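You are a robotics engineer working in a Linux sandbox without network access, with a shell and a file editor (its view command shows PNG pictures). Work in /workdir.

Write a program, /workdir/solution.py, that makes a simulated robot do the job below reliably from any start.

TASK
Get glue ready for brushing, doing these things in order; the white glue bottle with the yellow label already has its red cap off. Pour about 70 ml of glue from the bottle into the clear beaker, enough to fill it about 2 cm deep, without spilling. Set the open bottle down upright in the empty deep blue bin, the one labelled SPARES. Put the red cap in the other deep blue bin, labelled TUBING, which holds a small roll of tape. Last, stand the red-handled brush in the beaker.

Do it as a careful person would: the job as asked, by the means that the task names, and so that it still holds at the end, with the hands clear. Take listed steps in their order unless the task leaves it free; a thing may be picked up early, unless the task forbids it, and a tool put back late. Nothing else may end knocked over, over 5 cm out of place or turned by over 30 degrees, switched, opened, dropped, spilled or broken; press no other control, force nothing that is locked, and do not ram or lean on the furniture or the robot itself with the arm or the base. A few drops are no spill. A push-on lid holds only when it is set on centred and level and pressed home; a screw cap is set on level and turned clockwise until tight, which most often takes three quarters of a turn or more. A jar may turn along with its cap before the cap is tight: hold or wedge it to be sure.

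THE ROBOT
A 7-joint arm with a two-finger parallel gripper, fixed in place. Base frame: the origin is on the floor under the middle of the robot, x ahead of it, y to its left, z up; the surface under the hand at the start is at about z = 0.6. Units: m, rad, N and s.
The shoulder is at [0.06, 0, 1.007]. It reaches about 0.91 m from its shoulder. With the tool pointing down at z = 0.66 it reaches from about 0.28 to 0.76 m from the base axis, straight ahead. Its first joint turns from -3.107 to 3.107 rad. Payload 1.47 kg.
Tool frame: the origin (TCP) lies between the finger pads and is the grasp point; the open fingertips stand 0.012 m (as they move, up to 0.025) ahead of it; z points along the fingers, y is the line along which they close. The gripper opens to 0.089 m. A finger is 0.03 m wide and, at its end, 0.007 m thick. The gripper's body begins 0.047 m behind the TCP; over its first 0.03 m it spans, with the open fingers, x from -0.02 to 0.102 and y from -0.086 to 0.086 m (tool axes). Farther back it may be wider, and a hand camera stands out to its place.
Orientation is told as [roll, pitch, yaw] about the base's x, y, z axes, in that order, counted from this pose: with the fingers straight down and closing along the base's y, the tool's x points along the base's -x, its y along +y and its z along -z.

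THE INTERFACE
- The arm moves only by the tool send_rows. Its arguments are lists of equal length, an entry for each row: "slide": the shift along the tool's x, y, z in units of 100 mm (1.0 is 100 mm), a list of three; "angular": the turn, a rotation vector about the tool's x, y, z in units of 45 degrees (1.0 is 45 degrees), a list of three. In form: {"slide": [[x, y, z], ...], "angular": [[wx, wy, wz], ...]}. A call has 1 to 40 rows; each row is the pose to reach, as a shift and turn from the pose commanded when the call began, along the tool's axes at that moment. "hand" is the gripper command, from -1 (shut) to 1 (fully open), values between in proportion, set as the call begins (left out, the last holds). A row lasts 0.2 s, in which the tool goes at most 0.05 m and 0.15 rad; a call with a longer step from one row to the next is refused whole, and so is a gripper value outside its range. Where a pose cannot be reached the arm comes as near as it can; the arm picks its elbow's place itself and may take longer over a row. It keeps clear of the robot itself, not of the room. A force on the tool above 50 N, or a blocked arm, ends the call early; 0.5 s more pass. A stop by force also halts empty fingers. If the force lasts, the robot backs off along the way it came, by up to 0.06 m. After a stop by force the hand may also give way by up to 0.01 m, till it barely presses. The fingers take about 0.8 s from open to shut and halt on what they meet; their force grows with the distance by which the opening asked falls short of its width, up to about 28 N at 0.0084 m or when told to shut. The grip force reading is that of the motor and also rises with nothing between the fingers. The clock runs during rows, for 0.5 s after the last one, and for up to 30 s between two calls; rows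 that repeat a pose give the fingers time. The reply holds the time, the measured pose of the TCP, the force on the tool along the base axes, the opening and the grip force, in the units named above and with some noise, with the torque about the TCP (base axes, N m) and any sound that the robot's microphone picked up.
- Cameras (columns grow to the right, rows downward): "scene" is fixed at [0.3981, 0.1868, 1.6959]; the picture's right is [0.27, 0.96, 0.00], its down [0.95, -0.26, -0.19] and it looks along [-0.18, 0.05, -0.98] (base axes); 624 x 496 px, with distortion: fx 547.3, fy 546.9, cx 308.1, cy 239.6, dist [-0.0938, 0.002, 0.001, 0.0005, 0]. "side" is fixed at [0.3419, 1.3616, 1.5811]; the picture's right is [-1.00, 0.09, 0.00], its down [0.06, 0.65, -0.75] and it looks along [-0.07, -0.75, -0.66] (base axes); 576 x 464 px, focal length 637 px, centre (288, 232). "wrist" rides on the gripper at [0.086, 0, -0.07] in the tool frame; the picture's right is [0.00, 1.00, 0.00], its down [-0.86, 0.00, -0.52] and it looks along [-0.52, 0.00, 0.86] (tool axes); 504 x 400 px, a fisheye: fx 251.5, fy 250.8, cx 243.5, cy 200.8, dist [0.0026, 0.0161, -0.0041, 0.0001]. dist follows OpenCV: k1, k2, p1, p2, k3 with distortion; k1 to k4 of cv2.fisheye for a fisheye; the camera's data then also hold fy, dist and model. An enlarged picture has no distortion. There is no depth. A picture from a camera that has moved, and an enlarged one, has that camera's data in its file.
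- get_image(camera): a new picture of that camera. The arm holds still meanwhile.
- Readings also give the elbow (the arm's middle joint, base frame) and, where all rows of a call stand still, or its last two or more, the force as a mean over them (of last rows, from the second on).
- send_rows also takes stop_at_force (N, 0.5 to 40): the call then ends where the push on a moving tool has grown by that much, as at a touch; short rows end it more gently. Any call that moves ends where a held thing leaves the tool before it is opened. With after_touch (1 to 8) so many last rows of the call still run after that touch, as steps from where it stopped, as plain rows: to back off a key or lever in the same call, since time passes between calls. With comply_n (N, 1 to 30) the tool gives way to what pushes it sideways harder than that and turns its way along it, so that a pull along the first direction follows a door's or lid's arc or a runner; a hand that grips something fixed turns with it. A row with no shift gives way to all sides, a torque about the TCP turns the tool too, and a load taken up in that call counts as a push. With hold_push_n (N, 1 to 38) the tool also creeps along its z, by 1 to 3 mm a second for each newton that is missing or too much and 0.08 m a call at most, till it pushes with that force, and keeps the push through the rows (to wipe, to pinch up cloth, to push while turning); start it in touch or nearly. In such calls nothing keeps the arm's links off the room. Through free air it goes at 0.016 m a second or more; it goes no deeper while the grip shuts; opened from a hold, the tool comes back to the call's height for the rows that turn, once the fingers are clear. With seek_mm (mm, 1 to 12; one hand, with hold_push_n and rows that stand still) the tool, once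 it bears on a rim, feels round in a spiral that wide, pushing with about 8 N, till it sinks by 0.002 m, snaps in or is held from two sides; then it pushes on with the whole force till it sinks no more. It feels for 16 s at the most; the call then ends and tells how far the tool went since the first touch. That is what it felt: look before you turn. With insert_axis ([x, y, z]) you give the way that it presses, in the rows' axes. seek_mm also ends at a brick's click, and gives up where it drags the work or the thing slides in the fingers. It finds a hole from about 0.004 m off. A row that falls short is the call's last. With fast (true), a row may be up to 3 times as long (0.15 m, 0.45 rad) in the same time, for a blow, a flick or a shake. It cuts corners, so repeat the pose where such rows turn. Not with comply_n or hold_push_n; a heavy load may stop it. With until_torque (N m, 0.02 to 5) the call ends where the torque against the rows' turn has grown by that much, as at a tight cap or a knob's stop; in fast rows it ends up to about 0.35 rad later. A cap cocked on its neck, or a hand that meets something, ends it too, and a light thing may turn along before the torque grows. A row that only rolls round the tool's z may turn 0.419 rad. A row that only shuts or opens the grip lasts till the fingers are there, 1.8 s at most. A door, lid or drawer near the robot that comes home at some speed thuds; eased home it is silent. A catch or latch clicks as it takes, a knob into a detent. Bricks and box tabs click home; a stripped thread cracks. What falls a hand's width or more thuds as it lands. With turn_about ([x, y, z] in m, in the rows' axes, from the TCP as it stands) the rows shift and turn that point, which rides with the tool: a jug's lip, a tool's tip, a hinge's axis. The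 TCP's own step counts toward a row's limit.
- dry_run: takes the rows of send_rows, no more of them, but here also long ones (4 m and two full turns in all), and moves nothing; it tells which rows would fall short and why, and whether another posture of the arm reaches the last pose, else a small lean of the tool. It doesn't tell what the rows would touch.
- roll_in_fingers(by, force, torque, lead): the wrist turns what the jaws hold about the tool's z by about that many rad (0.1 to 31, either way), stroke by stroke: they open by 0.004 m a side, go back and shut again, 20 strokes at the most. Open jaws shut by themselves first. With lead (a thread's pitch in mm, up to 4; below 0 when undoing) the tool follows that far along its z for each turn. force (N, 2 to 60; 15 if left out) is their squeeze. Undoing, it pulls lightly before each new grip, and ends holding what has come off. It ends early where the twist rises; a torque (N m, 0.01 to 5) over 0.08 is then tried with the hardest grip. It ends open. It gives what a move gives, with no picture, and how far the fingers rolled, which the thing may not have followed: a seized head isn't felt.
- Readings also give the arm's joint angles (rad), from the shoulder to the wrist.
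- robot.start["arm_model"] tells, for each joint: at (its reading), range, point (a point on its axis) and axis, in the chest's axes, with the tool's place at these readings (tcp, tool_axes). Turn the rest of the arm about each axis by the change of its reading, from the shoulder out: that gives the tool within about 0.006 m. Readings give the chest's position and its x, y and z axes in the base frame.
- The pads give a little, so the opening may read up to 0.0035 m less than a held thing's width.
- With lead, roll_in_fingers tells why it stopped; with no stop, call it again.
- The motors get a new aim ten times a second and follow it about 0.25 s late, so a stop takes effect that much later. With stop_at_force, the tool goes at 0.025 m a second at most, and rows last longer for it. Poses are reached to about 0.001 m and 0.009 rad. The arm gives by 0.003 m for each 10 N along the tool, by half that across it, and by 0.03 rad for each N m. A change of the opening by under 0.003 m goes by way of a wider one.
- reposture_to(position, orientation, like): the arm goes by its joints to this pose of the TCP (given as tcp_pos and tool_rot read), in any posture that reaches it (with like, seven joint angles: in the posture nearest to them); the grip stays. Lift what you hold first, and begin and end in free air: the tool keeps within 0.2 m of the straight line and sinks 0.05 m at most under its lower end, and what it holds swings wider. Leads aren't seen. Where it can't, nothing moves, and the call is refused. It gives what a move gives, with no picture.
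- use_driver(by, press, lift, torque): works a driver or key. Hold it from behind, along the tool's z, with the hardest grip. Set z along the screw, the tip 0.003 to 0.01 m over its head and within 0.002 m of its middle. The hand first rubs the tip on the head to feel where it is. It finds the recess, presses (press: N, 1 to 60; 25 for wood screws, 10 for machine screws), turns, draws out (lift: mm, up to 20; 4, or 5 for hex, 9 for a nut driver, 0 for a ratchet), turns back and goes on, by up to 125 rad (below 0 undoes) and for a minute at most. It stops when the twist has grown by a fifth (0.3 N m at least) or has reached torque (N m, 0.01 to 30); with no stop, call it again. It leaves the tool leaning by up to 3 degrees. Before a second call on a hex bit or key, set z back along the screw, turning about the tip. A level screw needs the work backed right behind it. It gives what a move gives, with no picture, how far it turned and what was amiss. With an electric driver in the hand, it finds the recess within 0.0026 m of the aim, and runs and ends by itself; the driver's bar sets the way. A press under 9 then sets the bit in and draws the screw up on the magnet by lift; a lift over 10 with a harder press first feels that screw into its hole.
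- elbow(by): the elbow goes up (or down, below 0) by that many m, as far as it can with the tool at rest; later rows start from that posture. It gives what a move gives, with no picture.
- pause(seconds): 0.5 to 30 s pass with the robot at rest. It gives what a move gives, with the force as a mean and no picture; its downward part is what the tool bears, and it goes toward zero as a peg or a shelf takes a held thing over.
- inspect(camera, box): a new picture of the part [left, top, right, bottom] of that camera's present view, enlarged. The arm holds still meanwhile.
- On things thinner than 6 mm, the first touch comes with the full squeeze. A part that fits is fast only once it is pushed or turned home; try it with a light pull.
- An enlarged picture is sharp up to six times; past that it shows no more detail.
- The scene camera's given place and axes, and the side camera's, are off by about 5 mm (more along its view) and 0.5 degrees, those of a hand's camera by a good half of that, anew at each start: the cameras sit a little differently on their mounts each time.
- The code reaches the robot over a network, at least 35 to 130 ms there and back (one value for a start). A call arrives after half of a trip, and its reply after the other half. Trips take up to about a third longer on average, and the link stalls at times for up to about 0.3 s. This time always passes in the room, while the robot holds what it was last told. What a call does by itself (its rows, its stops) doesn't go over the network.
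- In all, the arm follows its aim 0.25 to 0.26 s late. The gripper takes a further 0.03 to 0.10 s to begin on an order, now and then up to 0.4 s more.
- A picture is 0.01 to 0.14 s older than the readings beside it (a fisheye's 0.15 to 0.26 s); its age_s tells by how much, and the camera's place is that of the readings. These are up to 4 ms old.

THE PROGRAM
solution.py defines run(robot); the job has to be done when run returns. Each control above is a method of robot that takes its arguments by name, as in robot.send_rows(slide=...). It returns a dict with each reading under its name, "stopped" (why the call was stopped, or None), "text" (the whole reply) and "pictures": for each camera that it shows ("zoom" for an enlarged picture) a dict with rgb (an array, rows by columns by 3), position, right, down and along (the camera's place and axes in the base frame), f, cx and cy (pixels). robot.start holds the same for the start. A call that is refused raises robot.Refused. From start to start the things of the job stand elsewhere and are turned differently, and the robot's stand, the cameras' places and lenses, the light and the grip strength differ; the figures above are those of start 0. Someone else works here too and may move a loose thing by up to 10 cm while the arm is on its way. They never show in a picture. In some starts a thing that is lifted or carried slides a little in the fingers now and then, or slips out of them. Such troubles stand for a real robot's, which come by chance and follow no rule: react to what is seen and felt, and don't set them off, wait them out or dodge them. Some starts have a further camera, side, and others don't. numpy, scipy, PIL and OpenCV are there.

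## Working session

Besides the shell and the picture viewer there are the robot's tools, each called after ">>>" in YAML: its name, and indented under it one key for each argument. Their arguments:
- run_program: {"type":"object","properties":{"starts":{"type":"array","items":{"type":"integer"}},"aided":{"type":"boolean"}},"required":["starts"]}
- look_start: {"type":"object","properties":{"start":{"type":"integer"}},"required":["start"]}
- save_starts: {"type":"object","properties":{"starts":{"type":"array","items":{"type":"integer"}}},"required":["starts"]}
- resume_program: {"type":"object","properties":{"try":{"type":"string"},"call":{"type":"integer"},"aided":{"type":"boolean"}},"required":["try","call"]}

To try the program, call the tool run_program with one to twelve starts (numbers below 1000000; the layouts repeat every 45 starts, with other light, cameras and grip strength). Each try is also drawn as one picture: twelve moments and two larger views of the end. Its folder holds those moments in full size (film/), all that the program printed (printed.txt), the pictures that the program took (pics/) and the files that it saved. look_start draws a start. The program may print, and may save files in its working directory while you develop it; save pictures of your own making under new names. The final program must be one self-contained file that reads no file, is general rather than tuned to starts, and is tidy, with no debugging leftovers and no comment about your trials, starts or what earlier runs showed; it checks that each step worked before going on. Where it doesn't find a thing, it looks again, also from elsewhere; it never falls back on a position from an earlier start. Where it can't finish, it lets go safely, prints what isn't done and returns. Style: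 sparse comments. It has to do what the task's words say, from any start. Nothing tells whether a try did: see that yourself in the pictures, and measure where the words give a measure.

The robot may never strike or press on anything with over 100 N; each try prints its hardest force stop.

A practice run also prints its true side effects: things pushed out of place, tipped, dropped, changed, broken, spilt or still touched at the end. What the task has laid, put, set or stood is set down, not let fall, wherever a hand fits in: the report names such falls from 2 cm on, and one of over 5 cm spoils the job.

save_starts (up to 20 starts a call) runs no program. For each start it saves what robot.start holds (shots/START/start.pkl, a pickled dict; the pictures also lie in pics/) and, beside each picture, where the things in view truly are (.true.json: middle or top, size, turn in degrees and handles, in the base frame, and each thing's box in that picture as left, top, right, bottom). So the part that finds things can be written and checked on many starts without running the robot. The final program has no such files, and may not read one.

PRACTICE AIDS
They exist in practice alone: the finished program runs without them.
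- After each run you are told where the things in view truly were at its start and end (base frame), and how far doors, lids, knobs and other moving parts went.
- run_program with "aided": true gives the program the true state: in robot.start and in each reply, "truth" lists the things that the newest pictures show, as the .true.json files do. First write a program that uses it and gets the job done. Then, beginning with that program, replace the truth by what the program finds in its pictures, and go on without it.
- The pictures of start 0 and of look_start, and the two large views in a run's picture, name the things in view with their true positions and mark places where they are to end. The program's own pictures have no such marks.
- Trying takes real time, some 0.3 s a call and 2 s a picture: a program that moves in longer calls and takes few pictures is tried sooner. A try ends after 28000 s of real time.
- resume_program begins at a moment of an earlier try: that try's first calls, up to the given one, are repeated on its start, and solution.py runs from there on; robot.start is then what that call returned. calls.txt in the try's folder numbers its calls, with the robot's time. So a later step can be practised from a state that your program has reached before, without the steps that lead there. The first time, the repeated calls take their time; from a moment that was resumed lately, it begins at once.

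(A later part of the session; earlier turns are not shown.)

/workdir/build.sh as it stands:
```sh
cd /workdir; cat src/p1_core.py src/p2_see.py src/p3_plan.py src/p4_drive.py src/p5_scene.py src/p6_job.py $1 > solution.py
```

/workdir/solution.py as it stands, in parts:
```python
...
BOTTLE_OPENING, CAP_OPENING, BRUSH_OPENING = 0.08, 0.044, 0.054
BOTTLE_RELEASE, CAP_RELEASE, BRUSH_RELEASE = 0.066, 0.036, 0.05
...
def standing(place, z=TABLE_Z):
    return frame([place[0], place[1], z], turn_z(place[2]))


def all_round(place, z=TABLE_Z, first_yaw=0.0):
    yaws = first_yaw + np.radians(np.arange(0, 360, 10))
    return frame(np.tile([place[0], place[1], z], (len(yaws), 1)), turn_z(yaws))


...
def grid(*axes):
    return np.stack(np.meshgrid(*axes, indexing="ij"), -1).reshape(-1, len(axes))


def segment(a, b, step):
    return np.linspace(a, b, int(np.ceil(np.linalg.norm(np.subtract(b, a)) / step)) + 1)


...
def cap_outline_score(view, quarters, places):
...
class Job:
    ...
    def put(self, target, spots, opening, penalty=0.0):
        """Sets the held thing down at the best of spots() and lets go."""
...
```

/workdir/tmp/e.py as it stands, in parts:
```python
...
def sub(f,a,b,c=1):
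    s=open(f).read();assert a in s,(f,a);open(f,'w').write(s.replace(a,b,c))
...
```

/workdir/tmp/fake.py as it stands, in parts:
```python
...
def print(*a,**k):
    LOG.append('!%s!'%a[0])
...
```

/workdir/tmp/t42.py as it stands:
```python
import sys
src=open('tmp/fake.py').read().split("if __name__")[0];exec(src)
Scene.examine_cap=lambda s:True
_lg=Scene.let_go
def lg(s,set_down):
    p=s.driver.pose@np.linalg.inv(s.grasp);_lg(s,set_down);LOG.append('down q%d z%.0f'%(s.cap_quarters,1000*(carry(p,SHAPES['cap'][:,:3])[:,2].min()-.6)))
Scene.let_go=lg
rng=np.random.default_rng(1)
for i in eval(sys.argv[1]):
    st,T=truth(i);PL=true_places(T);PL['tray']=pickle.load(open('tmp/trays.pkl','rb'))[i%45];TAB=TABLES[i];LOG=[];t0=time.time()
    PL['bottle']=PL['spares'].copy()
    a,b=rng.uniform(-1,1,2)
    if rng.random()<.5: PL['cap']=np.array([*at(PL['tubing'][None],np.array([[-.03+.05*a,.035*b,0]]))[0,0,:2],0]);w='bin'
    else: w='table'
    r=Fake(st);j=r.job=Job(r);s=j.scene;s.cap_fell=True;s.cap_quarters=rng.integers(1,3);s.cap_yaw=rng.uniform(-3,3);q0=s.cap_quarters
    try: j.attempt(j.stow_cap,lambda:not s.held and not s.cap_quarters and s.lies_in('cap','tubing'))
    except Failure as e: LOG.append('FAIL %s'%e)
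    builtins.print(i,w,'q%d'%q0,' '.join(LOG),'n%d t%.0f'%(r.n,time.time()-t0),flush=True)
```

```bash
cd /workdir && cat src/p3_plan.py src/p4_drive.py
```

```text
def prism(place, x0, x1, y0, y1, top, radius=0.0):
    """An upright block with rounded corners, given in the frame of a place."""
    middle = carry(standing(place), np.array([[(x0 + x1) / 2, (y0 + y1) / 2, 0.0]]))[0]
    return (*middle[:2], np.cos(place[2]), np.sin(place[2]), (x1 - x0) / 2, (y1 - y0) / 2, radius, top)


def post(place, radius, top):
    return prism((place[0], place[1], 0.0), 0, 0, 0, 0, top, radius)


def prisms_of(name, place):
    if name in BINS:
        x, y, top = BIN_L / 2, BIN_W / 2, TABLE_Z + BIN_H
        return [prism(place, -x, x, y - BIN_WALL, y, top), prism(place, -x, x, -y, BIN_WALL - y, top),
                prism(place, -x, 2 * BIN_WALL - x, -y, y, top),
                prism(place, x - BIN_WALL, x, -y, y, TABLE_Z + BIN_FRONT_H)]
    if name == "brush":
        return [prism(place, -BRUSH_TIP, BRUSH_TIP, -0.019, 0.019, TABLE_Z + BRUSH_H)]
    if name == "tray":
        return [prism(place, -TRAY_L / 2, TRAY_L / 2, -TRAY_W / 2, TRAY_W / 2, TABLE_Z + TRAY_H, 0.008)]
    sizes = {"bottle": [(BOTTLE_R, 0.112), (NECK_R, BOTTLE_H)], "beaker": [(BEAKER_R, BEAKER_H)],
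             "cap": [(CAP_R, CAP_H)], "tape": [(TAPE_R, TAPE_H)]}
    return [post(place, radius, TABLE_Z + height) for radius, height in sizes[name]]


def distances(prisms, centres, radii):
    """Least signed distance from each set of spheres to each prism."""
    def signed(a, b):
        return np.sqrt(np.maximum(a, 0) ** 2 + np.maximum(b, 0) ** 2) + np.minimum(np.maximum(a, b), 0)

    x, y, z = np.ascontiguousarray(np.moveaxis(centres, -1, 0), np.float32)
    radii = np.asarray(radii, np.float32)
    least = []
    for x0, y0, cos, sin, half_x, half_y, radius, top in np.array(prisms, np.float32):
        dx, dy = x - x0, y - y0
        beside = signed(np.abs(cos * dx + sin * dy) - half_x, np.abs(cos * dy - sin * dx) - half_y) - radius
        least.append((signed(beside, z - top) - radii).min(-1))
    return np.stack(least, -1)


def hovering(poses, body):
    """The poses lifted until the body is well over everything on the table."""
    lowest = (carry(poses, body[:, :3])[..., 2] - body[:, 3]).min(-1)
    lifted = poses.copy()
    lifted[..., 2, 3] += np.maximum(HOVER_Z - lowest, 0)
    return lifted


def descents(poses, body):
    return np.linspace(hovering(poses, body), poses, 5, axis=1)


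class Planner:
    """Rates paths of the tool among the things on the table and finds routes above them."""

    def __init__(self, arm, table, places):
        self.arm, self.table = arm, table
        self.furniture = [prism(table, *box) for box in (BENCH, RACK, WALL)]
        self.furniture += [prism((0, 0, 0), *STAND), post(POLE, 0.04, 3.0)]
        self.column = [post(arm.shoulder, 0.085, arm.shoulder[2] + 0.08)]
        self.things = [part for name, place in places.items() for part in prisms_of(name, place)]

    def _hand_gaps(self, obstacles, poses, body):
        bulk = hand_spheres(OPEN_GAP)[hand_spheres(OPEN_GAP)[:, 2] < -0.04]
        over_table = (carry(poses, bulk[:, :3])[..., 2] - bulk[:, 3]).min(-1) - TABLE_Z
        return np.column_stack([distances(obstacles + self.column, carry(poses, body[:, :3]), body[:, 3]), over_table])

    def _arm_gaps(self, obstacles, q, body):
        centres, radii = self.arm.links(q)
        over_table = (centres[..., 2] - radii).min(-1) - TABLE_Z
        hand = carry(self.arm.forward(q)[0], body[::7, :3])
        to_hand = np.linalg.norm(hand[:, :, None] - centres[:, None, :4], axis=-1) - radii[:4] - body[::7, 3:]
        return np.column_stack([distances(obstacles, centres, radii), over_table, to_hand.min((1, 2)),
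                                distances(self.column, centres[:, 5:], radii[5:])])

    def rate(self, paths, body, penalty=0.0):
        """Safe ways along the paths, best first: cost, index of the path and posture at its start."""
        obstacles = self.furniture + self.things
        wrists = paths[..., :3, 3] - 0.247 * paths[..., :3, 2] - self.arm.shoulder
        index = np.flatnonzero(np.linalg.norm(wrists, axis=-1).max(1) < 0.75)
        gaps = self._hand_gaps(obstacles, paths[index, -1], body)
        index = index[gaps.min(1) > 0.004]
        if not len(index):
            return []
        gaps = np.min([self._hand_gaps(obstacles, paths[index, k], body) for k in range(paths.shape[1])], 0)
        cost = np.full(len(paths), np.inf)
        cost[index] = np.where(gaps.min(1) > 0.004, np.exp(-gaps / 0.008).sum(1), np.inf)
        cost += penalty
        index = np.flatnonzero(np.isfinite(cost))
        if not len(index):
            return []
        first, which = self.arm.postures(paths[index, 0])
        index, q = index[which], first
        cost, strain = cost[index], np.zeros(len(index))
        for k in range(paths.shape[1] if len(index) else 0):
            before = q
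            q, error = self.arm.solve(paths[index, k], q, 4)
            gaps, slack = self._arm_gaps(obstacles, q, body), self.arm.slack(q)
            here = 0.5 * np.exp(-gaps / 0.02).sum(1) + np.exp(-slack.clip(0) / 0.08) + np.abs(q - before).max(1) ** 2
            strain = np.maximum(strain, np.where((error < 5e-4) & (slack > 0) & (gaps.min(1) > 0.005), here, np.inf))
        cost = cost + strain + 0.03 * np.abs(first[:, 2])
        return [(cost[k], index[k], first[k]) for k in np.argsort(cost) if np.isfinite(cost[k])]

    def route(self, start, ways, body, upright=None):
        """The best of the rated ways that can be got to, and the postures to pass on the way there.

        `upright` is an axis of the tool frame that has to stay up, as nearly as the way allows."""
        limits = [np.pi] if upright is None else CARRY_TILTS
        routes = (self._route(start, ways, body, upright, limit) for limit in limits)
        return next((route for route in routes if route[0] is not None), (None, []))

    def _route(self, start, ways, body, upright, most_tilt):
        obstacles = self.furniture + [prism(self.table, 0, TABLE_SIZE[0], 0, TABLE_SIZE[1], CLUTTER_Z)]

        def gaps(q):
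            tool = self.arm.forward(q)[0]
            tilt = np.arccos((tool[:, 2, :3] @ upright).clip(-1, 1)) if upright is not None else np.zeros(len(q))
            return np.column_stack([self._hand_gaps(obstacles, tool, body), self._arm_gaps(obstacles, q, body),
                                    most_tilt - tilt])

        @lru_cache(maxsize=None)
        def free(a, b):
            along = gaps(segment(nodes[a], nodes[b], 0.07))
            return (along > np.minimum(along[[0, -1]].min(0) - 0.003, 0.02)).all()

        goals = []
        for way in ways[:600]:
            if len(goals) < 30 and all(np.abs(way[2] - other[2]).max() > 0.3 for other in goals):
                goals.append(way)
        if not goals:
            return None, []
        costs, indices, postures = map(np.array, zip(*goals))
        vias = self._vias(self.arm.forward([start, start, start, *postures[:3]])[0])
        nodes = np.vstack([start, postures, vias[gaps(vias).min(1) > 0.025]])
        length = np.linalg.norm(nodes[:, None] - nodes, axis=-1)
        weight = 0.03 + 0.025 * length + 0.004 * length ** 2
        for _ in range(400):
            total, parent = dijkstra(weight, indices=0, return_predecessors=True)
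            chain = [1 + int(np.argmin(total[1:len(costs) + 1] + costs))]
            if not np.isfinite(total[chain[0]]):
                break
            while chain[0]:
                chain.insert(0, parent[chain[0]])
            blocked = next((edge for edge in pairwise(chain) if not free(*edge)), None)
            if blocked is None:
                return indices[chain[-1] - 1], nodes[chain[1:]]
            weight[blocked] = np.inf
        return None, []

    def _vias(self, ends, count=70):
        random = np.random.default_rng(0)
        poses = ends[random.integers(len(ends), size=count)]
        poses[:, :3, :3] = turn_z(random.normal(0, 1.2, count)) @ poses[:, :3, :3]
        spots = random.uniform((0.15, 0.1, 0.25), (0.42, 0.4, 0.42), (count, 3))
        poses[:, :3, 3] = carry(standing(self.table), spots)
        return self.arm.postures(poses)[0]


def bottle_grasp(lean):
    """The tool in the bottle's frame, with the camera on the side of its x and the palm clear of the mouth."""
    return frame((-0.008, 0, np.interp(lean, [0.3, 0.55], [0.092, 0.085])), tool_axes(0.0, lean, camera_ahead=True))


def low_grasp(x, axes, gap):
    """The tool with its fingertips just off the table, centred on a point of a flat thing."""
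    tips = grid([-0.015, 0.015], [-gap / 2 - 0.006, gap / 2 + 0.006], [fingertip_z(gap)]) @ axes.T
    contact = (tips[tips[:, 2] < tips[:, 2].min() + 0.012].mean(0) + tips.mean(0)) / 2
    clearance = max(0.0015 - (gap + 0.012) * abs(axes[2, 1]) / 2, -0.0005)
    return frame((x - contact[0], -contact[1], clearance - tips[:, 2].min()), axes)


def cap_grasp(lean, side=0.0, x=0.0, roll=0.0):
    return low_grasp(x, tool_axes(side, np.radians(lean), True) @ turn([1, 0, 0], roll), 2 * CAP_R)


def cap_grasps():
    """Plain grasps, two for a quarter turn that lifts the side of +x, others for tight places, and their awkwardness."""
    options = grid([0, 15, 25, 35, 45], [0.0], [0.0, -0.008], [0.0, -0.15, 0.15])
    return (np.array([cap_grasp(lean) for lean in (0, 15, 30)]), np.array([cap_grasp(-38), cap_grasp(52, np.pi)]),
            np.array([cap_grasp(*option) for option in options]), np.abs(options) @ [0.005, 0, 30, 3])


def brush_grasps():
    """Grasps that suit standing the brush up, others that only serve to bring it nearer, and their awkwardness."""
    direct = [low_grasp(-0.058, tool_axes(0.0, lean), 0.022) for lean in np.radians([8, 16, 24, 32])]
    awkward, awkwardness = [], []
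    for x, side, skew, lean, roll in product([-0.066, -0.05, 0.027, 0.06], [0, np.pi], [0, -0.2, 0.2, -0.45, 0.45],
                                             np.radians([-15, 0, 15, 30, 45]), [0, -0.14, 0.14]):
        width = 2 * brush_half_width(x)
        if width / np.cos(skew) + 0.03 * np.tan(abs(skew)) < BRUSH_OPENING - 0.007:
            awkward.append(low_grasp(x, tool_axes(side + skew, lean, True) @ turn([1, 0, 0], roll), width))
            awkwardness.append(0.8 * abs(skew) + 0.4 * abs(lean) + 2 * abs(roll) + 0.1 * (x > 0) + 0.3 * (x > 0.04))
    return np.array(direct), np.array(awkward), np.array(awkwardness)


def by_the_handle(grasp):
    """Whether the brush is held at its handle's end, with the camera behind it and the bristles in its view."""
    return grasp[0, 0] < 0 and grasp[0, 3] < 0 and grasp[0, 2] > 0.1


def bin_spots(place, reach_x, reach_y):
    spots = grid(np.linspace(-reach_x, reach_x, 7), np.linspace(-reach_y, reach_y, 7))
    return standing(place, BIN_FLOOR_Z) @ np.concatenate([all_round(spot, 0.0) for spot in spots])


# Where the bottle points, its roll about its axis, how much higher than needed it is held, and its tilt on arrival.
POUR_STANCES = grid(np.radians(np.arange(0, 360, 15)), np.radians([0, -35, 35, -70, 70]), [0.0, 0.02, 0.045, 0.075],
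                    np.radians([0, 40]))


def pouring(beaker, stances, tilt):
    """The bottle with its lip over the beaker's middle and its side clear of the rim; more upright, it stands back."""
    azimuth, roll, extra_height, least_tilt = np.atleast_2d(stances).T
    tilt = np.maximum(tilt, least_tilt)
    axes, back, steep = turn_z(azimuth) @ turn([0, 1, 0], tilt), ramp(tilt, 0.69, 0.0), np.maximum(tilt, 0.69)
    height = TABLE_Z + BEAKER_H + (0.034 + 0.033 * np.cos(steep)) / np.sin(steep) + 0.11 * back + extra_height
    lip = [beaker[0], beaker[1], 0] + np.outer(height, UP) - (0.003 + 0.07 * back[:, None]) * heading(azimuth)
    return frame(lip - axes @ [NECK_R - 0.002, 0, BOTTLE_H], axes @ turn_z(roll))


def pour_paths(beaker, grasp, body):
    tilts = np.radians([0, 20, 40, 52, 64, 76, 88, LAST_TILT])
    paths = np.stack([pouring(beaker, POUR_STANCES, tilt) for tilt in tilts], 1) @ grasp
    return np.concatenate([hovering(paths[:, :1], body), paths], 1)


def pour_penalties(grasp):
    """Best is a low pour without roll, begun upright, in which the hand camera keeps the rim in view."""
    cameras = pouring((0, 0), POUR_STANCES, np.radians(72)) @ grasp @ CAMERA
    x, y, z = np.moveaxis(carry(np.linalg.inv(cameras), circle(BEAKER_R, TABLE_Z + BEAKER_H, 12)), -1, 0)
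    scale = np.arctan2(np.hypot(x, y), z) / np.hypot(x, y)
    unseen = ((np.abs(x * scale) > 0.93) | (np.abs(y * scale) > 0.76)).mean(1)
    return 0.15 * np.abs(POUR_STANCES[:, 1]) + 6 * POUR_STANCES[:, 2] + 1.5 * POUR_STANCES[:, 3] + 0.7 * unseen


def dipped(beaker):
    return np.concatenate([leaning(beaker, side * np.radians(14), -side * 0.009) for side in (-1, 1)])


def handy_spots(table):
    spots = grid(np.arange(0.12, 0.41, 0.055), np.arange(0.05, 0.34, 0.045), np.radians(np.arange(0, 360, 30)))
    tips = at(spots, np.array([[-BRUSH_TIP, 0, 0], [BRUSH_TIP, 0, 0]]))
    return standing(table) @ np.array([standing(spot, 0.0) for spot in spots[tips[..., 1].min(1) > 0.025]])


def viewpoints(table, x, y, azimuth):
    """Poses from which the hand camera looks at a spot of the table from about the azimuth given."""
    spot = carry(standing(table), np.array([[x, y, 0.0]]))[0]
    poses = []
    for swing, lean in product([0.0, -0.4, 0.4, -0.8, 0.8], [0.0, -0.15]):
        axes = tool_axes(table[2] + azimuth + swing, lean)
        poses.append(frame(spot - axes @ carry(CAMERA, np.array([[0, -0.06, 0.42]]))[0], axes))
    return np.array(poses)[:, None]


def body_with(name, grasp, opening):
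    shape = SHAPES[name]
    return np.vstack([hand_spheres(opening), spheres(carry(np.linalg.inv(grasp), shape[:, :3]), shape[:, 3])])

class Driver:
    """The robot's controls in terms of poses, with its latest readings."""

    def __init__(self, robot):
        self.robot, self.arm = robot, Arm(robot.start)
        self._note(robot.start)

    def _note(self, reply):
        axes = Rotation.from_euler("xyz", reply["tool_rot"]).as_matrix() @ FINGERS_DOWN
        self.pose = frame(reply["tcp_pos"], axes)
        self.q, self.gap = np.array(reply["joint angles"]), reply["finger_gap"]
        return reply

    def _call(self, control, **arguments):
        try:
            return self._note(control(**arguments))
        except self.robot.Refused as refusal:
            return self._note(self.robot.pause(seconds=0.5)) | {"stopped": str(refusal), "refused": True}

    def move(self, *poses, step=0.025, spin=0.08, **options):
        """Goes straight through the poses; returns why it ended early, or None."""
        rows = [self.pose]
        for pose in poses:
            last = rows[-1]
            shift, twist = pose[:3, 3] - last[:3, 3], rotation_vector(pose[:3, :3] @ last[:3, :3].T)
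            count = int(max(np.linalg.norm(shift) / step, np.linalg.norm(twist) / spin)) + 1
            rows += [frame(last[:3, 3] + share * shift, turn(twist, share) @ last[:3, :3])
                     for share in np.arange(1, count + 1) / count]
        rows = np.array(rows[1:] + rows[-1:])
        for part in np.array_split(rows, len(rows) // 40 + 1):
            relative = np.linalg.inv(self.pose) @ part
            reply = self._call(self.robot.send_rows, slide=(relative[:, :3, 3] / 0.1).tolist(),
                               angular=(rotation_vector(relative[:, :3, :3]) / (np.pi / 4)).tolist(), **options)
            if reply["stopped"] or "out of reach" in reply["text"]:
                return reply["stopped"] or "out of reach"
        return None

    def reposture(self, postures, stride=0.6):
        """Goes straight in joint space through the postures; returns why it ended early, or None."""
        legs = [np.linspace(a, b, int(np.abs(b - a).max() / stride) + 2)[1:] for a, b in pairwise([self.q, *postures])]
        for q in np.vstack(legs):
            pose = self.arm.forward(q)[0][0]
            angles = Rotation.from_matrix(pose[:3, :3] @ FINGERS_DOWN).as_euler("xyz")
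            reply = self._call(self.robot.reposture_to, position=pose[:3, 3].tolist(), orientation=angles.tolist(),
                               like=q.tolist())
            hitch = self.reposture([q], stride / 4) if "refused" in reply and stride > 0.2 else reply["stopped"]
            taken, planned = self.arm.links([self.q, q])[0]
            if hitch or np.abs(self.q - q).max() > 0.6 or np.abs(taken - planned).max() > 0.025:
                return hitch or "another posture was taken"
        return None

    def grip(self, gap):
        still = [[0.0, 0.0, 0.0]] * 3
        self._call(self.robot.send_rows, slide=still, angular=still, hand=float(np.clip(2 * gap / OPEN_GAP - 1, -1, 1)))

    def load(self, seconds):
        """The mean weight on the tool over a rest of that length."""
        count = int(np.ceil(seconds / 10))
        replies = [self._call(self.robot.pause, seconds=seconds / count) for _ in range(count)]
        whole = [reply for reply in replies if "refused" not in reply] or replies
        return -np.mean([reply["mean force"][2] for reply in whole])

    def picture(self, camera, box=None):
        try:
            if box is None:
                return self.robot.get_image(camera=camera)["pictures"][camera]
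            return self.robot.inspect(camera=camera, box=box)["pictures"]["zoom"]
        except self.robot.Refused as refusal:
            raise Setback(f"the {camera} camera gave no picture") from refusal
```

```bash
cd /workdir && cat src/p5_scene.py
```

```text
BOTTLE_TOP = np.vstack([circle(NECK_R, BOTTLE_H, 8), circle(BOTTLE_R, 0.1, 8)])
# How a thing is told: the score that convinces anywhere, the score that confirms its known place,
# its telling points and the share of them that a picture must show, and what it might be taken for.
Sign = namedtuple("Sign", "finder convincing confirming points share lookalikes")
SIGNS = {"tubing": Sign(find_bin, 0.95, 0.8, BIN_TOPS, 0.3, ["spares"]),
         "spares": Sign(find_bin, 0.95, 0.8, BIN_TOPS, 0.3, ["tubing"]),
         "brush": Sign(find_brush, 0.9, 0.7, grid(np.linspace(-0.08, 0.03, 9), [-0.01, 0.01], [0.008]), 0.7, []),
         "cap": Sign(find_cap, 0.9, 0.5, circle(0.01, CAP_H / 2, 8), 0.9, ["brush"]),
         "bottle": Sign(find_bottle, 0.6, 0.33, BOTTLE_TOP, 0.7, []),
         "beaker": Sign(find_beaker, 0.55, 0.36, circle(BEAKER_R, BEAKER_H, 32), 0.11, BINS)}


def ball(centre, radius):
    return centre + radius * np.vstack([circle(1, 0, 8), circle(0.7, 0.7, 8), circle(0.7, -0.7, 8), UP, -UP])


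def apart(place, other):
    return np.linalg.norm(place[:2] - other[:2])


def is_clear(view, places, points):
    """Whether a thing at each of the places would show whole, large enough and from well above."""
    points = at(places, points)
    sight = view.position - points.mean(1)
    distance = np.linalg.norm(sight, axis=1)
    return (view.share(points) > 0.85) & (sight[:, 2] > 0.42 * distance) & (distance < 0.0026 * view.focal[0])


def uncertainty(view, place, points):
    points = at(place[None], points)[0]
    sight = view.position - points.mean(0)
    return (0.002 + 0.012 * (sight @ sight) / max(sight[2], 0.01)) / max(view.share(points), 0.05)


class Scene:
    """What the cameras have shown: the table, the places of the things and how the hand holds one of them."""

    def __init__(self, driver, pictures):
        self.driver = driver
        self.casts = {camera: colour_cast(pictures[camera]) for camera in CAMERAS}
        self.seat = find_seat(View(pictures["wrist"], self.casts["wrist"]), driver.pose)
        self.table, self.tray_score = None, 0.0
        self.places, self.errors, self.sightings = {}, {}, Counter()
        self.shifts, self.missing, self.brush_stands = {}, set(), False
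        self.held = self.grasp = self.first_grasp = self.first_slide = self.slide = None
        self.grasp_known = False
        self.cap_fell, self.cap_seen, self.cap_quarters, self.cap_yaw = False, True, 0, 0.0

    def is_sure(self, name):
        return self.sightings[name] >= 2 and self.errors[name] < 0.013 and (name != "cap" or self.cap_seen)

    def is_off_table(self, name):
        return name == self.held or name == "brush" and self.brush_stands

    def covered(self, name, spots):
        """Which of the spots lie within the outline of a bin or of the brush."""
        if name not in self.places:
            return np.zeros(len(spots), bool)
        half = (BIN_L / 2 + 0.005, BIN_W / 2 + 0.005) if name in BINS else (BRUSH_TIP + 0.01, 0.02)
        local = carry(np.linalg.inv(standing(self.places[name])), spots[:, :3] * [1, 1, 0])
        return (np.abs(local[:, :2]) < half).all(1)

    def lies_in(self, name, bin_name):
        return name in self.places and self.covered(bin_name, self.places[name][None])[0]

    def floor(self, name):
        return BIN_FLOOR_Z if any(self.lies_in(name, bin_name) for bin_name in BINS if bin_name != name) else TABLE_Z

    def doubt(self, name):
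        self.sightings[name], self.errors[name] = 0, 0.02

    def forget(self, name):
        self.doubt(name)
        return self.places.pop(name)

    def take(self, name):
        """The fingers have closed on the thing, which lines it up between them."""
        tool, floor = self.driver.pose, self.floor(name)
        place, yaw = self.forget(name), np.arctan2(tool[1, 0], tool[0, 0])
        lay = place[2] if name == "brush" else yaw
        yaw += np.pi * (np.cos(yaw - lay) < 0)
        middle = tool[:3, 3] + (place[:2] - tool[:2, 3]) @ heading(lay)[:2] * heading(yaw)
        pose = standing((*middle[:2], yaw), floor)
        if name == "cap":
            pose = pose @ cap_lying(np.copysign(self.cap_quarters, np.cos(yaw - self.cap_yaw)))
        self.held, self.grasp_known, self.first_slide, self.slide = name, True, None, None
        self.grasp = self.first_grasp = np.linalg.inv(pose) @ tool

    def let_go(self, set_down):
        pose, name = self.driver.pose @ np.linalg.inv(self.grasp), self.held
        self.held = None
        if name == "cap":
            self.cap_fell, self.cap_seen = self.cap_fell or not set_down, set_down
            self.cap_quarters = round(1 - pose[2, 2]) if set_down else 0
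            self.cap_yaw = np.arctan2(pose[1, 2], pose[0, 2])
            pose = frame(carry(pose, UP[None] * CAP_H / 2)[0])
        if set_down and pose[2, 2] > 0.9:
            self.places[name] = np.array([pose[0, 3], pose[1, 3], np.arctan2(pose[1, 0], pose[0, 0])])
            self.errors[name], self.sightings[name] = 0.012, 1

    def locate_table(self):
        shoulder = self.driver.arm.shoulder
        views = [self._view(camera, self.driver.picture(camera)) for camera in CAMERAS]
        for view in views:
            bins = [place for place, score in find_bins(view, partial(disc, shoulder, 0.9))[:2] if score > 0.6]
            table, score = find_table(views, shoulder, bins) if bins else (None, 0.0)
            if score > 0.5:
                self.table = table
                return

    def look(self, camera, names=SIGNS):
        """Takes a picture; notes in `shifts` how far it shows things off their places and in `missing` those gone."""
        picture = self.driver.picture(camera)
        self.shifts, self.missing = {}, set()
        if camera == "wrist" and (self.held == "bottle" or self.held == "brush" and by_the_handle(self.first_grasp)):
            self._follow(self._view(camera, picture, hide_held=False))
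        view = self._view(camera, picture)
        for name in names:
            # Only the hand camera tells a bin's front from its back.
            if name != self.held and (name not in BINS or camera == "wrist"):
                self._sight(view, name)
        if self.held != "brush" and "brush" not in self.places and "beaker" in self.places.keys() - self.missing:
            self.brush_stands |= shows_handle(view, self.places["beaker"])
        if camera == "wrist" and self.cap_fell and "cap" in names and "cap" in self.places.keys() - self.missing:
            self._examine_cap(view)
        if camera == "scene":
            tray, score = find_tray(view, self._table_spots)
            if score > self.tray_score:
                self.places["tray"], self.tray_score = tray, score

    def _view(self, camera, picture, hide_held=True):
        """The picture with the robot blanked."""
        view, driver = View(picture, self.casts[camera]), self.driver
        *parts, housing = [part.reshape(-1, 3) for part in hand_parts(round(max(driver.gap, 0.0), 3))]
        if self.held and hide_held:
            parts.append(carry(np.linalg.inv(self.grasp), SHAPES[self.held][:, :3]))
        if camera == "wrist":
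            view.position = view.position + driver.pose[:3, :3] @ self.seat
        else:
            parts += [housing, np.vstack([ball(UP * z, 0.04) for z in (-0.15, -0.25)])]
            centres, radii = driver.arm.links(driver.q)
            view.hide(map(ball, centres[0], radii))
        view.hide(carry(driver.pose, part) for part in parts)
        return view

    def _follow(self, view):
        self.slide = find_slide(view, self.driver.pose, self.held, self.first_grasp, self.slide)
        if self.first_slide is None:
            self.first_slide = self.slide
        pose, shape = slid(self.first_grasp, self.slide - self.first_slide)[0], SHAPES[self.held][:, :3]
        self.shifts[self.held] = np.linalg.norm(carry(self.grasp @ pose, shape) - shape, axis=1).max()
        self.grasp = np.linalg.inv(pose)
        self.grasp_known &= (np.abs(self.slide - self.first_slide) < [0.012, 0.012, 0.012, 0.22]).all()

    def _examine_cap(self, view):
        """Tells from an enlarged picture how a cap that has fallen lies."""
        place, lift = self.places["cap"], self.floor("cap") - TABLE_Z
        middle = at(place[None], UP[None] * CAP_H / 2)[0, 0]
        if not self._in_view(view, "cap", place) or not is_clear(view, place[None], SIGNS["cap"].points)[0]:
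            return
        half = np.clip(0.06 / view.pixel_size(middle), 42, 120)
        centre = np.clip(view.project(middle), half, view.size - half)
        box = np.concatenate([centre - half, centre + half]).astype(int).tolist()
        fit = partial(find_lie, self._view("wrist", self.driver.picture("wrist", box)), place, lift)
        side = fit(1, np.radians(np.arange(0, 180, 10)))
        lie, score = max(fit(0, [0.0]), side, fit(1, [side[0][1] + np.pi]), fit(2, [0.0]), key=second)
        if score > 1.0 and (not self.cap_seen or score > fit(self.cap_quarters, [self.cap_yaw])[1] + 0.15):
            self.cap_seen, (self.cap_quarters, self.cap_yaw) = True, lie

    def _table_spots(self, step):
        return carry(standing(self.table, 0.0), grid(*[np.arange(0, size, step) for size in TABLE_SIZE], [0.0]))

    def _in_view(self, view, name, place):
        """Whether the picture would show enough of the thing at that place, past the robot and the bins' walls."""
        points = at(place[None], SIGNS[name].points)[0]
        shown = np.isfinite(view.sample("grey", points))
        walls = [wall for other in BINS if other in self.places for wall in prisms_of(other, self.places[other])]
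        if walls and name not in BINS:
            lengths, sight = np.arange(0.03, 0.2, 0.004), view.position - points
            rays = points[:, None] + lengths[:, None] * (sight / np.linalg.norm(sight, axis=1, keepdims=True))[:, None]
            shown &= distances(walls, rays, 0.04 * lengths).min(1) > 0
        return shown.mean() > SIGNS[name].share

    def _sight(self, view, name):
        sign, known = SIGNS[name], self.places.get(name)
        in_view = known is not None and self._in_view(view, name, known)
        place, score = self._seek_near(view, name) if in_view else (None, 0.0)
        if score < sign.convincing:
            other, rival = self._seek_wide(view, name)
            if (rival > max(sign.convincing, score + 0.1) and is_clear(view, other[None], sign.points)[0]
                    and (known is None or self._in_view(view, name, other))):
                place, score = other, rival
        if score > sign.confirming and place is not None:
            self._note(view, name, place[:3])
        if score <= sign.confirming and in_view:
            self.missing.add(name)

    def _seek_near(self, view, name):
        sign, known = SIGNS[name], self.places[name]
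        radius = min(self.errors[name] + uncertainty(view, known, sign.points), 0.02)
        if name in BINS and not is_clear(view, known[None], sign.points)[0]:
            return None, bin_score(view, known + disc((0, 0), 0.01, 0.002), 0.25).max()
        distance = np.linalg.norm(at(known[None], sign.points)[0].mean(0) - view.position)
        close = name in ("beaker", "bottle") and distance < 0.13
        lift = self.floor(name) - TABLE_Z + (CAP_R - CAP_H / 2) * (name == "cap" and self.cap_quarters == 1)
        lifts = lift + (np.arange(-0.004, 0.005, 0.002) if close else np.zeros(1))

        def area(step):
            spots = disc(known, min(radius, 0.012), 0.002) if close else disc(known, radius, min(step, radius / 2))
            return np.column_stack([np.repeat(spots, len(lifts), 0), np.tile(lifts, len(spots))])

        return sign.finder(view, area)

    def _seek_wide(self, view, name):
        sign = SIGNS[name]
        core = sign.points[::4] * ([0.3, 0.3, 1] if name in ("brush", *BINS) else 1)

        def area(step):
            spots = disc(self.places[name], 0.13, step) if self.is_sure(name) else self._table_spots(step)
            for other in sign.lookalikes:
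                spots = spots[~self.covered(other, spots)]
            return spots[is_clear(view, spots, core)]

        if name not in BINS or self.is_sure(name):
            return sign.finder(view, area)
        return find_named_bin(view, area, name) if name == "tubing" or "tubing" in self.places else (None, 0.0)

    def _note(self, view, name, place):
        """Keeps the more exact of the old place and the new one, unless the thing has plainly moved."""
        points, known = SIGNS[name].points, self.places.get(name)
        error, shift = uncertainty(view, place, points), np.inf if known is None else apart(place, known)
        turned_round = name in BINS and known is not None and np.cos(place[2] - known[2]) < 0
        if turned_round and self.is_sure(name) and shift < 0.04:
            return
        if known is None or turned_round or shift > 1.3 * (error + self.errors[name]):
            self.sightings[name], self.errors[name] = 0, np.inf
        self.sightings[name] += bool(is_clear(view, place[None], points)[0])
        if error < 1.2 * self.errors[name]:
            self.places[name], self.errors[name], self.shifts[name] = place, error, shift
            tape, score = find_tape(view, place) if name == "tubing" else (None, 0.0)
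            if score > 0.7:
                self.places["tape"] = tape
```

```bash
cd /workdir && cat src/p6_job.py
```

```text
class Job:
    def __init__(self, robot):
        self.driver = Driver(robot)
        self.scene = Scene(self.driver, robot.start["pictures"])
        self.places = self.scene.places
        self.false_alarms = Counter()
        self.full_weight, self.poured = None, 0.0
        self.steepest, self.pitch = FIRST_TILT, 0.0

    def planner(self, without=None):
        places = {name: place for name, place in self.places.items() if name != without}
        return Planner(self.driver.arm, self.scene.table, places)

    def body(self, opening=None):
        opening = opening or round(max(self.driver.gap, 0.0), 2)
        return body_with(self.scene.held, self.scene.grasp, opening) if self.scene.held else hand_spheres(opening)

    def check(self, stop=None):
        held = self.scene.held
        if held and self.driver.gap < 0.007:
            self.scene.let_go(set_down=False)
            raise Setback(f"the {held} slipped out of the fingers")
        if stop:
            raise Setback(f"the arm stopped: {stop}")

    def move(self, *poses, **options):
        self.check(self.driver.move(*poses, **options))

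    def rise(self):
        above = hovering(self.driver.pose, self.body())
        if above[2, 3] > self.driver.pose[2, 3] + 0.015:
            self.move(above)

    def travel(self, paths, body, target=None, penalty=0.0):
        """Goes to the start of the best path that the arm can get to, and returns its index."""
        planner = self.planner(target if target in SHAPES or self.scene.held == "brush" else None)
        upright = self.scene.grasp[2, :3] if self.scene.held == "bottle" else None
        ways = planner.rate(paths, body, penalty)
        for _ in range(4):
            index, postures = planner.route(self.driver.q, ways, body, upright)
            if index is None:
                break
            hitch = self.driver.reposture(postures)
            self.check()
            if not hitch:
                return index
            ways = [way for way in ways if np.abs(way[2] - postures[-1]).max() > 0.5]
        if target in self.places:
            self.scene.doubt(target)
        raise NoWay(f"there is no safe way to the {target or 'viewpoint'}")

    def survey(self):
        start = self.driver.pose
        self.scene.locate_table()
        for shift in (0, 0, 0.1), (0.1, 0, 0.1), (0, 0.1, 0.1), (-0.1, 0, 0.1), (0, -0.1, 0.1):
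            if self.scene.table is None:
                self.driver.move(frame(shift) @ start, stop_at_force=8)
                self.scene.locate_table()
        if self.scene.table is None:
            raise Failure("cannot find the table with the bins")
        self.search(*SIGNS)

    def search(self, *names):
        """Looks from one viewpoint after another until there is no doubt about the things named."""
        scene = self.scene
        for viewpoint in [None, *VIEWPOINTS]:
            if all(scene.is_sure(name) or scene.is_off_table(name) for name in names):
                return
            self.rise()
            with suppress(NoWay):
                if viewpoint:
                    self.travel(viewpoints(scene.table, *viewpoint), self.body())
                scene.look("wrist")
                scene.look("scene")

    def find(self, *names):
        self.search(*names)
        for name in names:
            if name not in self.places and not self.scene.is_off_table(name):
                raise Failure(f"cannot find the {name}")

    def unchanged(self, target, names=SIGNS):
        """Whether a new look shows the target, the held thing and their neighbours where they are taken to be."""
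        scene = self.scene
        lie = scene.cap_quarters, scene.cap_yaw
        scene.look("wrist", names)
        if target == "cap" and lie != (scene.cap_quarters, scene.cap_yaw):
            raise Setback("the cap lies otherwise than it seemed")
        if target in scene.missing and self.false_alarms[target] < 2:
            place = scene.forget(target)
            self.find(target)
            self.false_alarms[target] += target in self.places and apart(place, self.places[target]) < 0.02
            return False
        return all(shift < (0.008 if name in (target, scene.held) else 0.02) for name, shift in scene.shifts.items())

    def confirm(self, target, names=SIGNS):
        if not self.unchanged(target, names):
            raise Setback(f"something has moved at the {target}")

    def reach(self, target, paths, opening, penalty=0.0):
        """Gets over the target on the best of paths(body), anew while looks show changes; returns the path's index."""
        for _ in range(5):
            body = self.body(opening)
            index = self.travel(paths(body), body, target, penalty)
            if self.unchanged(target):
                return index
            if target in SIGNS and target not in self.places:
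                break
        raise Setback(f"things do not stay in place at the {target}")

    def descend_to(self, goal, height, **options):
        """Lines up over the goal, then goes down to so far above it."""
        above = self.driver.pose[2, 3] - goal[2, 3]
        return self.driver.move(raised(goal, above)) or self.driver.move(raised(goal, min(height, above)), **options)

    def pick(self, name, grasps, opening, penalties):
        def goals():
            place, floor = self.places[name], self.scene.floor(name)
            poses = standing(place, floor)[None] if name == "brush" else all_round(place, floor, self.scene.cap_yaw)
            return (poses[:, None] @ grasps).reshape(-1, 4, 4)

        self.driver.grip(opening)
        index = self.reach(name, lambda body: descents(goals(), body), opening, np.resize(penalties, len(goals())))
        for height in 0.06, 0.0:
            self.check(self.descend_to(goals()[index], height, step=0.004, stop_at_force=6))
            self.confirm(name)
        self.driver.grip(0.0)
        if not GRIP_RANGES[name][0] < self.driver.gap < GRIP_RANGES[name][1]:
            self.driver.grip(opening)
            self.scene.forget(name)
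            raise Setback(f"the fingers missed the {name}")
        self.scene.take(name)
        self.scene.look("wrist", [])
        self.rise()
        self.scene.look("wrist")

    def put(self, target, spots, opening, penalty=0.0):
        """Sets the held thing down at the best of spots() and lets go."""
        name = self.scene.held
        index = self.reach(target, lambda body: descents(spots() @ self.scene.grasp, body), opening, penalty)
        if target == "beaker":
            self.check(self.descend_to(spots()[index] @ self.scene.grasp, BEAKER_H + 0.015, stop_at_force=4))
            self.confirm(target)
        goal = spots()[index] @ self.scene.grasp
        touch = (self.descend_to(goal, 0.012, step=0.005, stop_at_force=4)
                 or self.driver.move(raised(goal, -0.03), step=0.001, stop_at_force=3))
        self.check()
        if not touch or self.driver.pose[2, 3] > goal[2, 3] + 0.018:
            self.scene.doubt(target)
            self.scene.grasp_known = False
            raise Setback(f"the {name} did not come down where it should")
        if name == "bottle":
            self.confirm(name, [])
        self.driver.grip(opening)
        self.scene.let_go(set_down=True)
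        self.rise()
        self.scene.look("wrist")

    def lay_down(self, penalty=0.0):
        name, spots = self.scene.held, handy_spots(self.scene.table)
        if name == "cap":
            spots, penalty = self.cap_rests(spots)
        self.put("table", lambda: spots, {"bottle": BOTTLE_OPENING, "cap": CAP_RELEASE}.get(name, BRUSH_OPENING), penalty)

    def pick_costs(self, spots, grasps, opening, penalties=0.0):
        """What the best of the grasps would cost at each of the spots, 5 at most."""
        hand, costs = hand_spheres(opening), np.full(len(spots), 5.0)
        paths = descents((spots[:, None] @ grasps).reshape(-1, 4, 4), hand)
        for cost, index, _ in self.planner().rate(paths, hand, np.resize(penalties, len(paths)))[::-1]:
            costs[index // len(grasps)] = min(cost, 5.0)
        return costs

    def best_cost(self, paths, body, target=None, penalty=0.0):
        ways = self.planner(target).rate(paths, body, penalty)
        return ways[0][0] if ways else np.inf

    def put_cost(self, name, grasp, spots, opening, target):
        body = body_with(name, grasp, opening)
        return self.best_cost(descents(spots @ grasp, body), body, target)

    def bottle_spots(self):
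        return bin_spots(self.places["spares"], 0.06, 0.03)

    def take_bottle(self):
        """Picks the bottle up, or grips it anew if it has slid far in the fingers."""
        scene = self.scene
        if scene.held == "bottle":
            if scene.grasp_known:
                return
            self.lay_down()
        self.find("bottle")
        grasps, penalties = np.array([bottle_grasp(lean) for lean in np.radians([18, 25, 32])]), []
        for grasp in grasps:
            body = body_with("bottle", grasp, BOTTLE_RELEASE)
            pours = pour_paths(self.places["beaker"], grasp, body)
            penalties.append(min(self.best_cost(pours, body, "bottle", pour_penalties(grasp)), 10)
                             + min(self.put_cost("bottle", grasp, self.bottle_spots(), BOTTLE_RELEASE, "bottle"), 10))
        self.steepest, self.pitch = FIRST_TILT, 0.0
        self.pick("bottle", grasps, BOTTLE_OPENING, penalties)

    def weigh_poured(self, seconds):
        weight = self.driver.load(seconds)
        self.check()
        return (self.full_weight - weight) / NEWTON_PER_ML

    def pour(self):
        """Pours in rounds, each a little steeper, and weighs the bottle between them."""
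        def tip_to(*tilts):
            self.move(*[pouring(self.places["beaker"], POUR_STANCES[index], np.radians(tilt))[0] @ scene.grasp
                        for tilt in tilts], step=0.015, spin=0.04)

        scene = self.scene
        self.find("beaker", "spares")
        self.take_bottle()
        if self.full_weight is None:
            weight = self.driver.load(60)
            self.check()
            self.full_weight = weight
        index = self.reach("beaker", lambda body: pour_paths(self.places["beaker"], scene.grasp, body), 2 * BOTTLE_R,
                           pour_penalties(scene.grasp))
        tip_to(0, 20)
        while not self.has_poured():
            for tilts in (40, 52, 60), (67, 74):
                tip_to(*tilts)
                self.confirm("beaker", ["beaker"])
            # A turn of the bottle in the fingers is only seen to within a few degrees.
            self.steepest -= min(np.degrees(abs(scene.slide[3] - self.pitch)), 3)
            self.pitch = scene.slide[3]
            try:
                for tilt in self.steepest - np.array([8, 4, 0, 0, 0]):
                    tip_to(tilt)
                    if self.weigh_poured(3) > POUR_ML + 20:
                        break
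            finally:
                if scene.held:
                    tip_to(80, 70, 60, 50, 40)
            self.poured = self.weigh_poured(60)
            if self.steepest >= LAST_TILT and not self.has_poured():
                raise Failure(f"the bottle gave only {self.poured:.0f} ml")
            self.steepest = min(self.steepest + (POUR_ML - self.poured) / ML_PER_DEGREE, LAST_TILT)
        print(f"Poured {self.poured:.0f} ml by weight.")
        tip_to(20, 0)

    def has_poured(self):
        return self.poured > POUR_ML - 7

    def stow_bottle(self):
        self.find("beaker", "spares")
        self.take_bottle()
        self.put("spares", self.bottle_spots, BOTTLE_RELEASE)

    def cap_rests(self, spots):
        """The cap on the spots every way up, with what it would still cost to right it from there."""
        ahead, behind = (self.pick_costs(spots @ standing((0, 0, yaw), 0.0), cap_grasps()[1], CAP_OPENING)
                         for yaw in (0, np.pi))
        poses = np.concatenate([spots @ cap_lying(quarters) for quarters in (0, 1, -1, 2)])
        return poses, np.concatenate([0 * ahead, 3 + ahead, 3 + behind, 6 + np.minimum(ahead, behind)])

    def stow_cap(self):
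        """Puts the cap in its bin, or first lays it on the table, nearer to upright if it has tipped over."""
        def spots():
            return bin_spots(self.places["tubing"], 0.075, 0.036)

        def bin_cost(grasp):
            return self.put_cost("cap", grasp, spots(), CAP_RELEASE, "cap")

        scene = self.scene
        self.find("tubing", "cap")
        if scene.held != "cap":
            plain, turning, awkward, awkwardness = cap_grasps()
            if scene.cap_quarters:
                direct, costs = turning, np.zeros((len(all_round((0, 0))), len(turning)))
                costs[1:] = np.inf if scene.cap_quarters == 1 else 0.0
            else:
                direct, costs = plain, np.array([[bin_cost(grasp) + 0.08 * k for k, grasp in enumerate(plain)]])
            penalties = np.hstack([costs, np.tile(min(costs.min(), 5) + 3 + awkwardness, (len(costs), 1))])
            self.pick("cap", np.concatenate([direct, awkward]), CAP_OPENING, penalties)
        if not scene.cap_quarters and np.isfinite(bin_cost(scene.grasp)):
            self.put("tubing", spots, CAP_RELEASE)
            scene.cap_fell = False
        else:
            self.lay_down()

    def is_in(self, name, bin_name):
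        self.find(name, bin_name)
        return self.scene.lies_in(name, bin_name)

    def stand_brush(self):
        """Dips the brush, or first lays it where it can be gripped for that."""
        def dips():
            return dipped(self.places["beaker"])

        def dip_cost(grasp):
            return self.put_cost("brush", grasp, dips(), BRUSH_RELEASE, "beaker")

        scene = self.scene
        self.find("beaker", "brush")
        if scene.brush_stands:
            return
        direct, awkward, awkwardness = brush_grasps()
        costs = np.array([dip_cost(grasp) for grasp in direct]) + 0.3 * np.abs(direct[:, 0, 2] - 0.4)
        if not np.isfinite(costs).any():
            raise NoWay("the brush cannot be brought into the beaker")
        if scene.held != "brush":
            penalties = np.append(costs, costs.min() + 1 + awkwardness)
            self.pick("brush", np.concatenate([direct, awkward]), BRUSH_OPENING, penalties)
        if by_the_handle(scene.first_grasp) and scene.grasp_known and np.isfinite(dip_cost(scene.grasp)):
            self.put("beaker", dips, BRUSH_RELEASE)
            self.driver.move(raised(self.driver.pose, 0.08))
            return
        self.lay_down(self.pick_costs(handy_spots(scene.table), direct, BRUSH_OPENING, costs))

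    def brush_stands(self):
        self.find("brush")
        return self.scene.brush_stands

    def attempt(self, act, worked):
        """Acts until it has worked."""
        reason, left = "the attempts had no effect", ATTEMPTS
        while left > 0:
            left -= 1
            try:
                self.rise()
                act()
                if worked():
                    return
            except Setback as setback:
                reason, left = setback, left - 3 * isinstance(setback, NoWay)
                print(f"Trying again: {reason}.")
        if not worked():
            raise Failure(reason)

    def do(self):
        steps = [("pouring the glue", self.pour, self.has_poured),
                 ("setting the bottle in the SPARES bin", self.stow_bottle, partial(self.is_in, "bottle", "spares")),
                 ("putting the cap in the TUBING bin", self.stow_cap, partial(self.is_in, "cap", "tubing")),
                 ("standing the brush in the beaker", self.stand_brush, self.brush_stands)]
        try:
            self.survey()
            while steps:
                self.attempt(*steps[0][1:])
                del steps[0]
            print("All four steps are done.")
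        except Failure as failure:
            print(f"Stopped: {failure}. Not done: {', '.join(step[0] for step in steps)}.")
            with suppress(Failure):
                if self.scene.held:
                    self.attempt(self.lay_down, lambda: not self.scene.held)
                self.rise()


def run(robot):
    Job(robot).do()
```

```bash
cd /workdir && cat tmp/ed.py && cat tmp/ed.py > tmp/e.py && cat >> tmp/e.py <<'EOF'
disc = '''def disc(centre, radius, step):
    steps = step * np.arange(-(radius // step), radius // step + 1)
    offsets = grid(steps, steps, [0.0])
    return offsets[np.linalg.norm(offsets, axis=1) <= radius] + [centre[0], centre[1], 0]


'''
sub(S, disc, '')
sub(C, 'def segment(a, b, step):', disc + 'def segment(a, b, step):')
sub(S, '''    return cap_outline_score(view, quarters, places) + 0.5 * np.where(to_top < to_mouth, top - dent.clip(-0.3), mouth + hollow)
''', '''    near_end = np.where(to_top < to_mouth, top - dent.clip(-0.3), mouth + hollow)
    return cap_outline_score(view, quarters, places) + 0.5 * near_end
''')
sub(P, '"""Plain grasps, two for a quarter turn that lifts the side of +x, others for tight places, and their awkwardness."""',
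    '"""Plain grasps, two for a quarter turn that lifts the +x side, others for tight spots, and their awkwardness."""')
sub(J, '''        self.put("table", lambda: spots, {"bottle": BOTTLE_OPENING, "cap": CAP_RELEASE}.get(name, BRUSH_OPENING), penalty)
''', '''        opening = {"bottle": BOTTLE_OPENING, "cap": CAP_RELEASE, "brush": BRUSH_OPENING}[name]
        self.put("table", lambda: spots, opening, penalty)
''')
sub(J, '''            poses = standing(place, floor)[None] if name == "brush" else all_round(place, floor, self.scene.cap_yaw)
''', '''            first_yaw = self.scene.cap_yaw if name == "cap" else 0.0
            poses = standing(place, floor)[None] if name == "brush" else all_round(place, floor, first_yaw)
''')
sub(W, '[self.cap_yaw])[1] + 0.15)', '[self.cap_yaw])[1] + 0.18)')
EOF
python3 tmp/e.py && bash build.sh && awk 'length>120 {print FILENAME": "FNR": "length}' solution.py; python3 - <<'EOF'
import ast,re
src=open('/workdir/solution.py').read()
t=ast.parse(src)
names=set()
for n in ast.walk(t):
    if isinstance(n,(ast.FunctionDef,ast.ClassDef)): names.add(n.name)
    if isinstance(n,ast.Name) and isinstance(n.ctx,ast.Store): names.add(n.id)
    if isinstance(n,ast.Attribute) and isinstance(n.ctx,ast.Store): names.add(n.attr)
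    if isinstance(n,ast.arg): names.add(n.arg)
    if isinstance(n,ast.alias): names.add(n.asname or n.name)
for n in sorted(names):
    if len(re.findall(r'\b'+re.escape(n)+r'\b',src))<2: print('unused',n)
EOF
```

```text
C='/workdir/src/p1_core.py';S='/workdir/src/p2_see.py';P='/workdir/src/p3_plan.py';D='/workdir/src/p4_drive.py';W='/workdir/src/p5_scene.py';J='/workdir/src/p6_job.py'
def sub(f,a,b,c=1):
    s=open(f).read();assert a in s,(f,a);open(f,'w').write(s.replace(a,b,c))
def cut(f,a,b,new):
    s=open(f).read();i=s.index(a);j=s.index(b,i) if b else len(s);open(f,'w').write(s[:i]+new+s[j:])
unused run
```

```bash
cd /workdir && (OMP_NUM_THREADS=1 timeout 500 python3 tmp/fake.py '[4]' 2>&1 | tail -8) & (cd /workdir; OMP_NUM_THREADS=1 timeout 500 python3 tmp/t42.py '[16]' 2>&1 | tail -8); wait
```

```text
16 bin q2 None(157,77,0.45) cap(9,53,0.26) cap L180 tabl(69,103,0.32) down q2 z0 [2] cap(32,58,0.35) cap L-128 [2] tabl(19,136,0.73) down q1 z1 cap(21,80,0.22) cap L52 [2] tabl(20,77,0.37) down q0 z1 cap(40,124,0.43) cap L-0 tubi(8,58,0.29) down q0 z1 n76 t19
4 None(127,77,0.82) bott(32,95,0.47) bottle L25 T17 [  0 -35   0   0] beak(8,61,0.21) !Poured 80 ml by weight.! T3 spar(17,91,0.96) [2] cap(22,57,0.16) cap L-0 tubi(8,66,0.63) brus(48,123,0.42) brush L24 [2] beak(123,64,0.44) !All four steps are done.! n100 t30
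```

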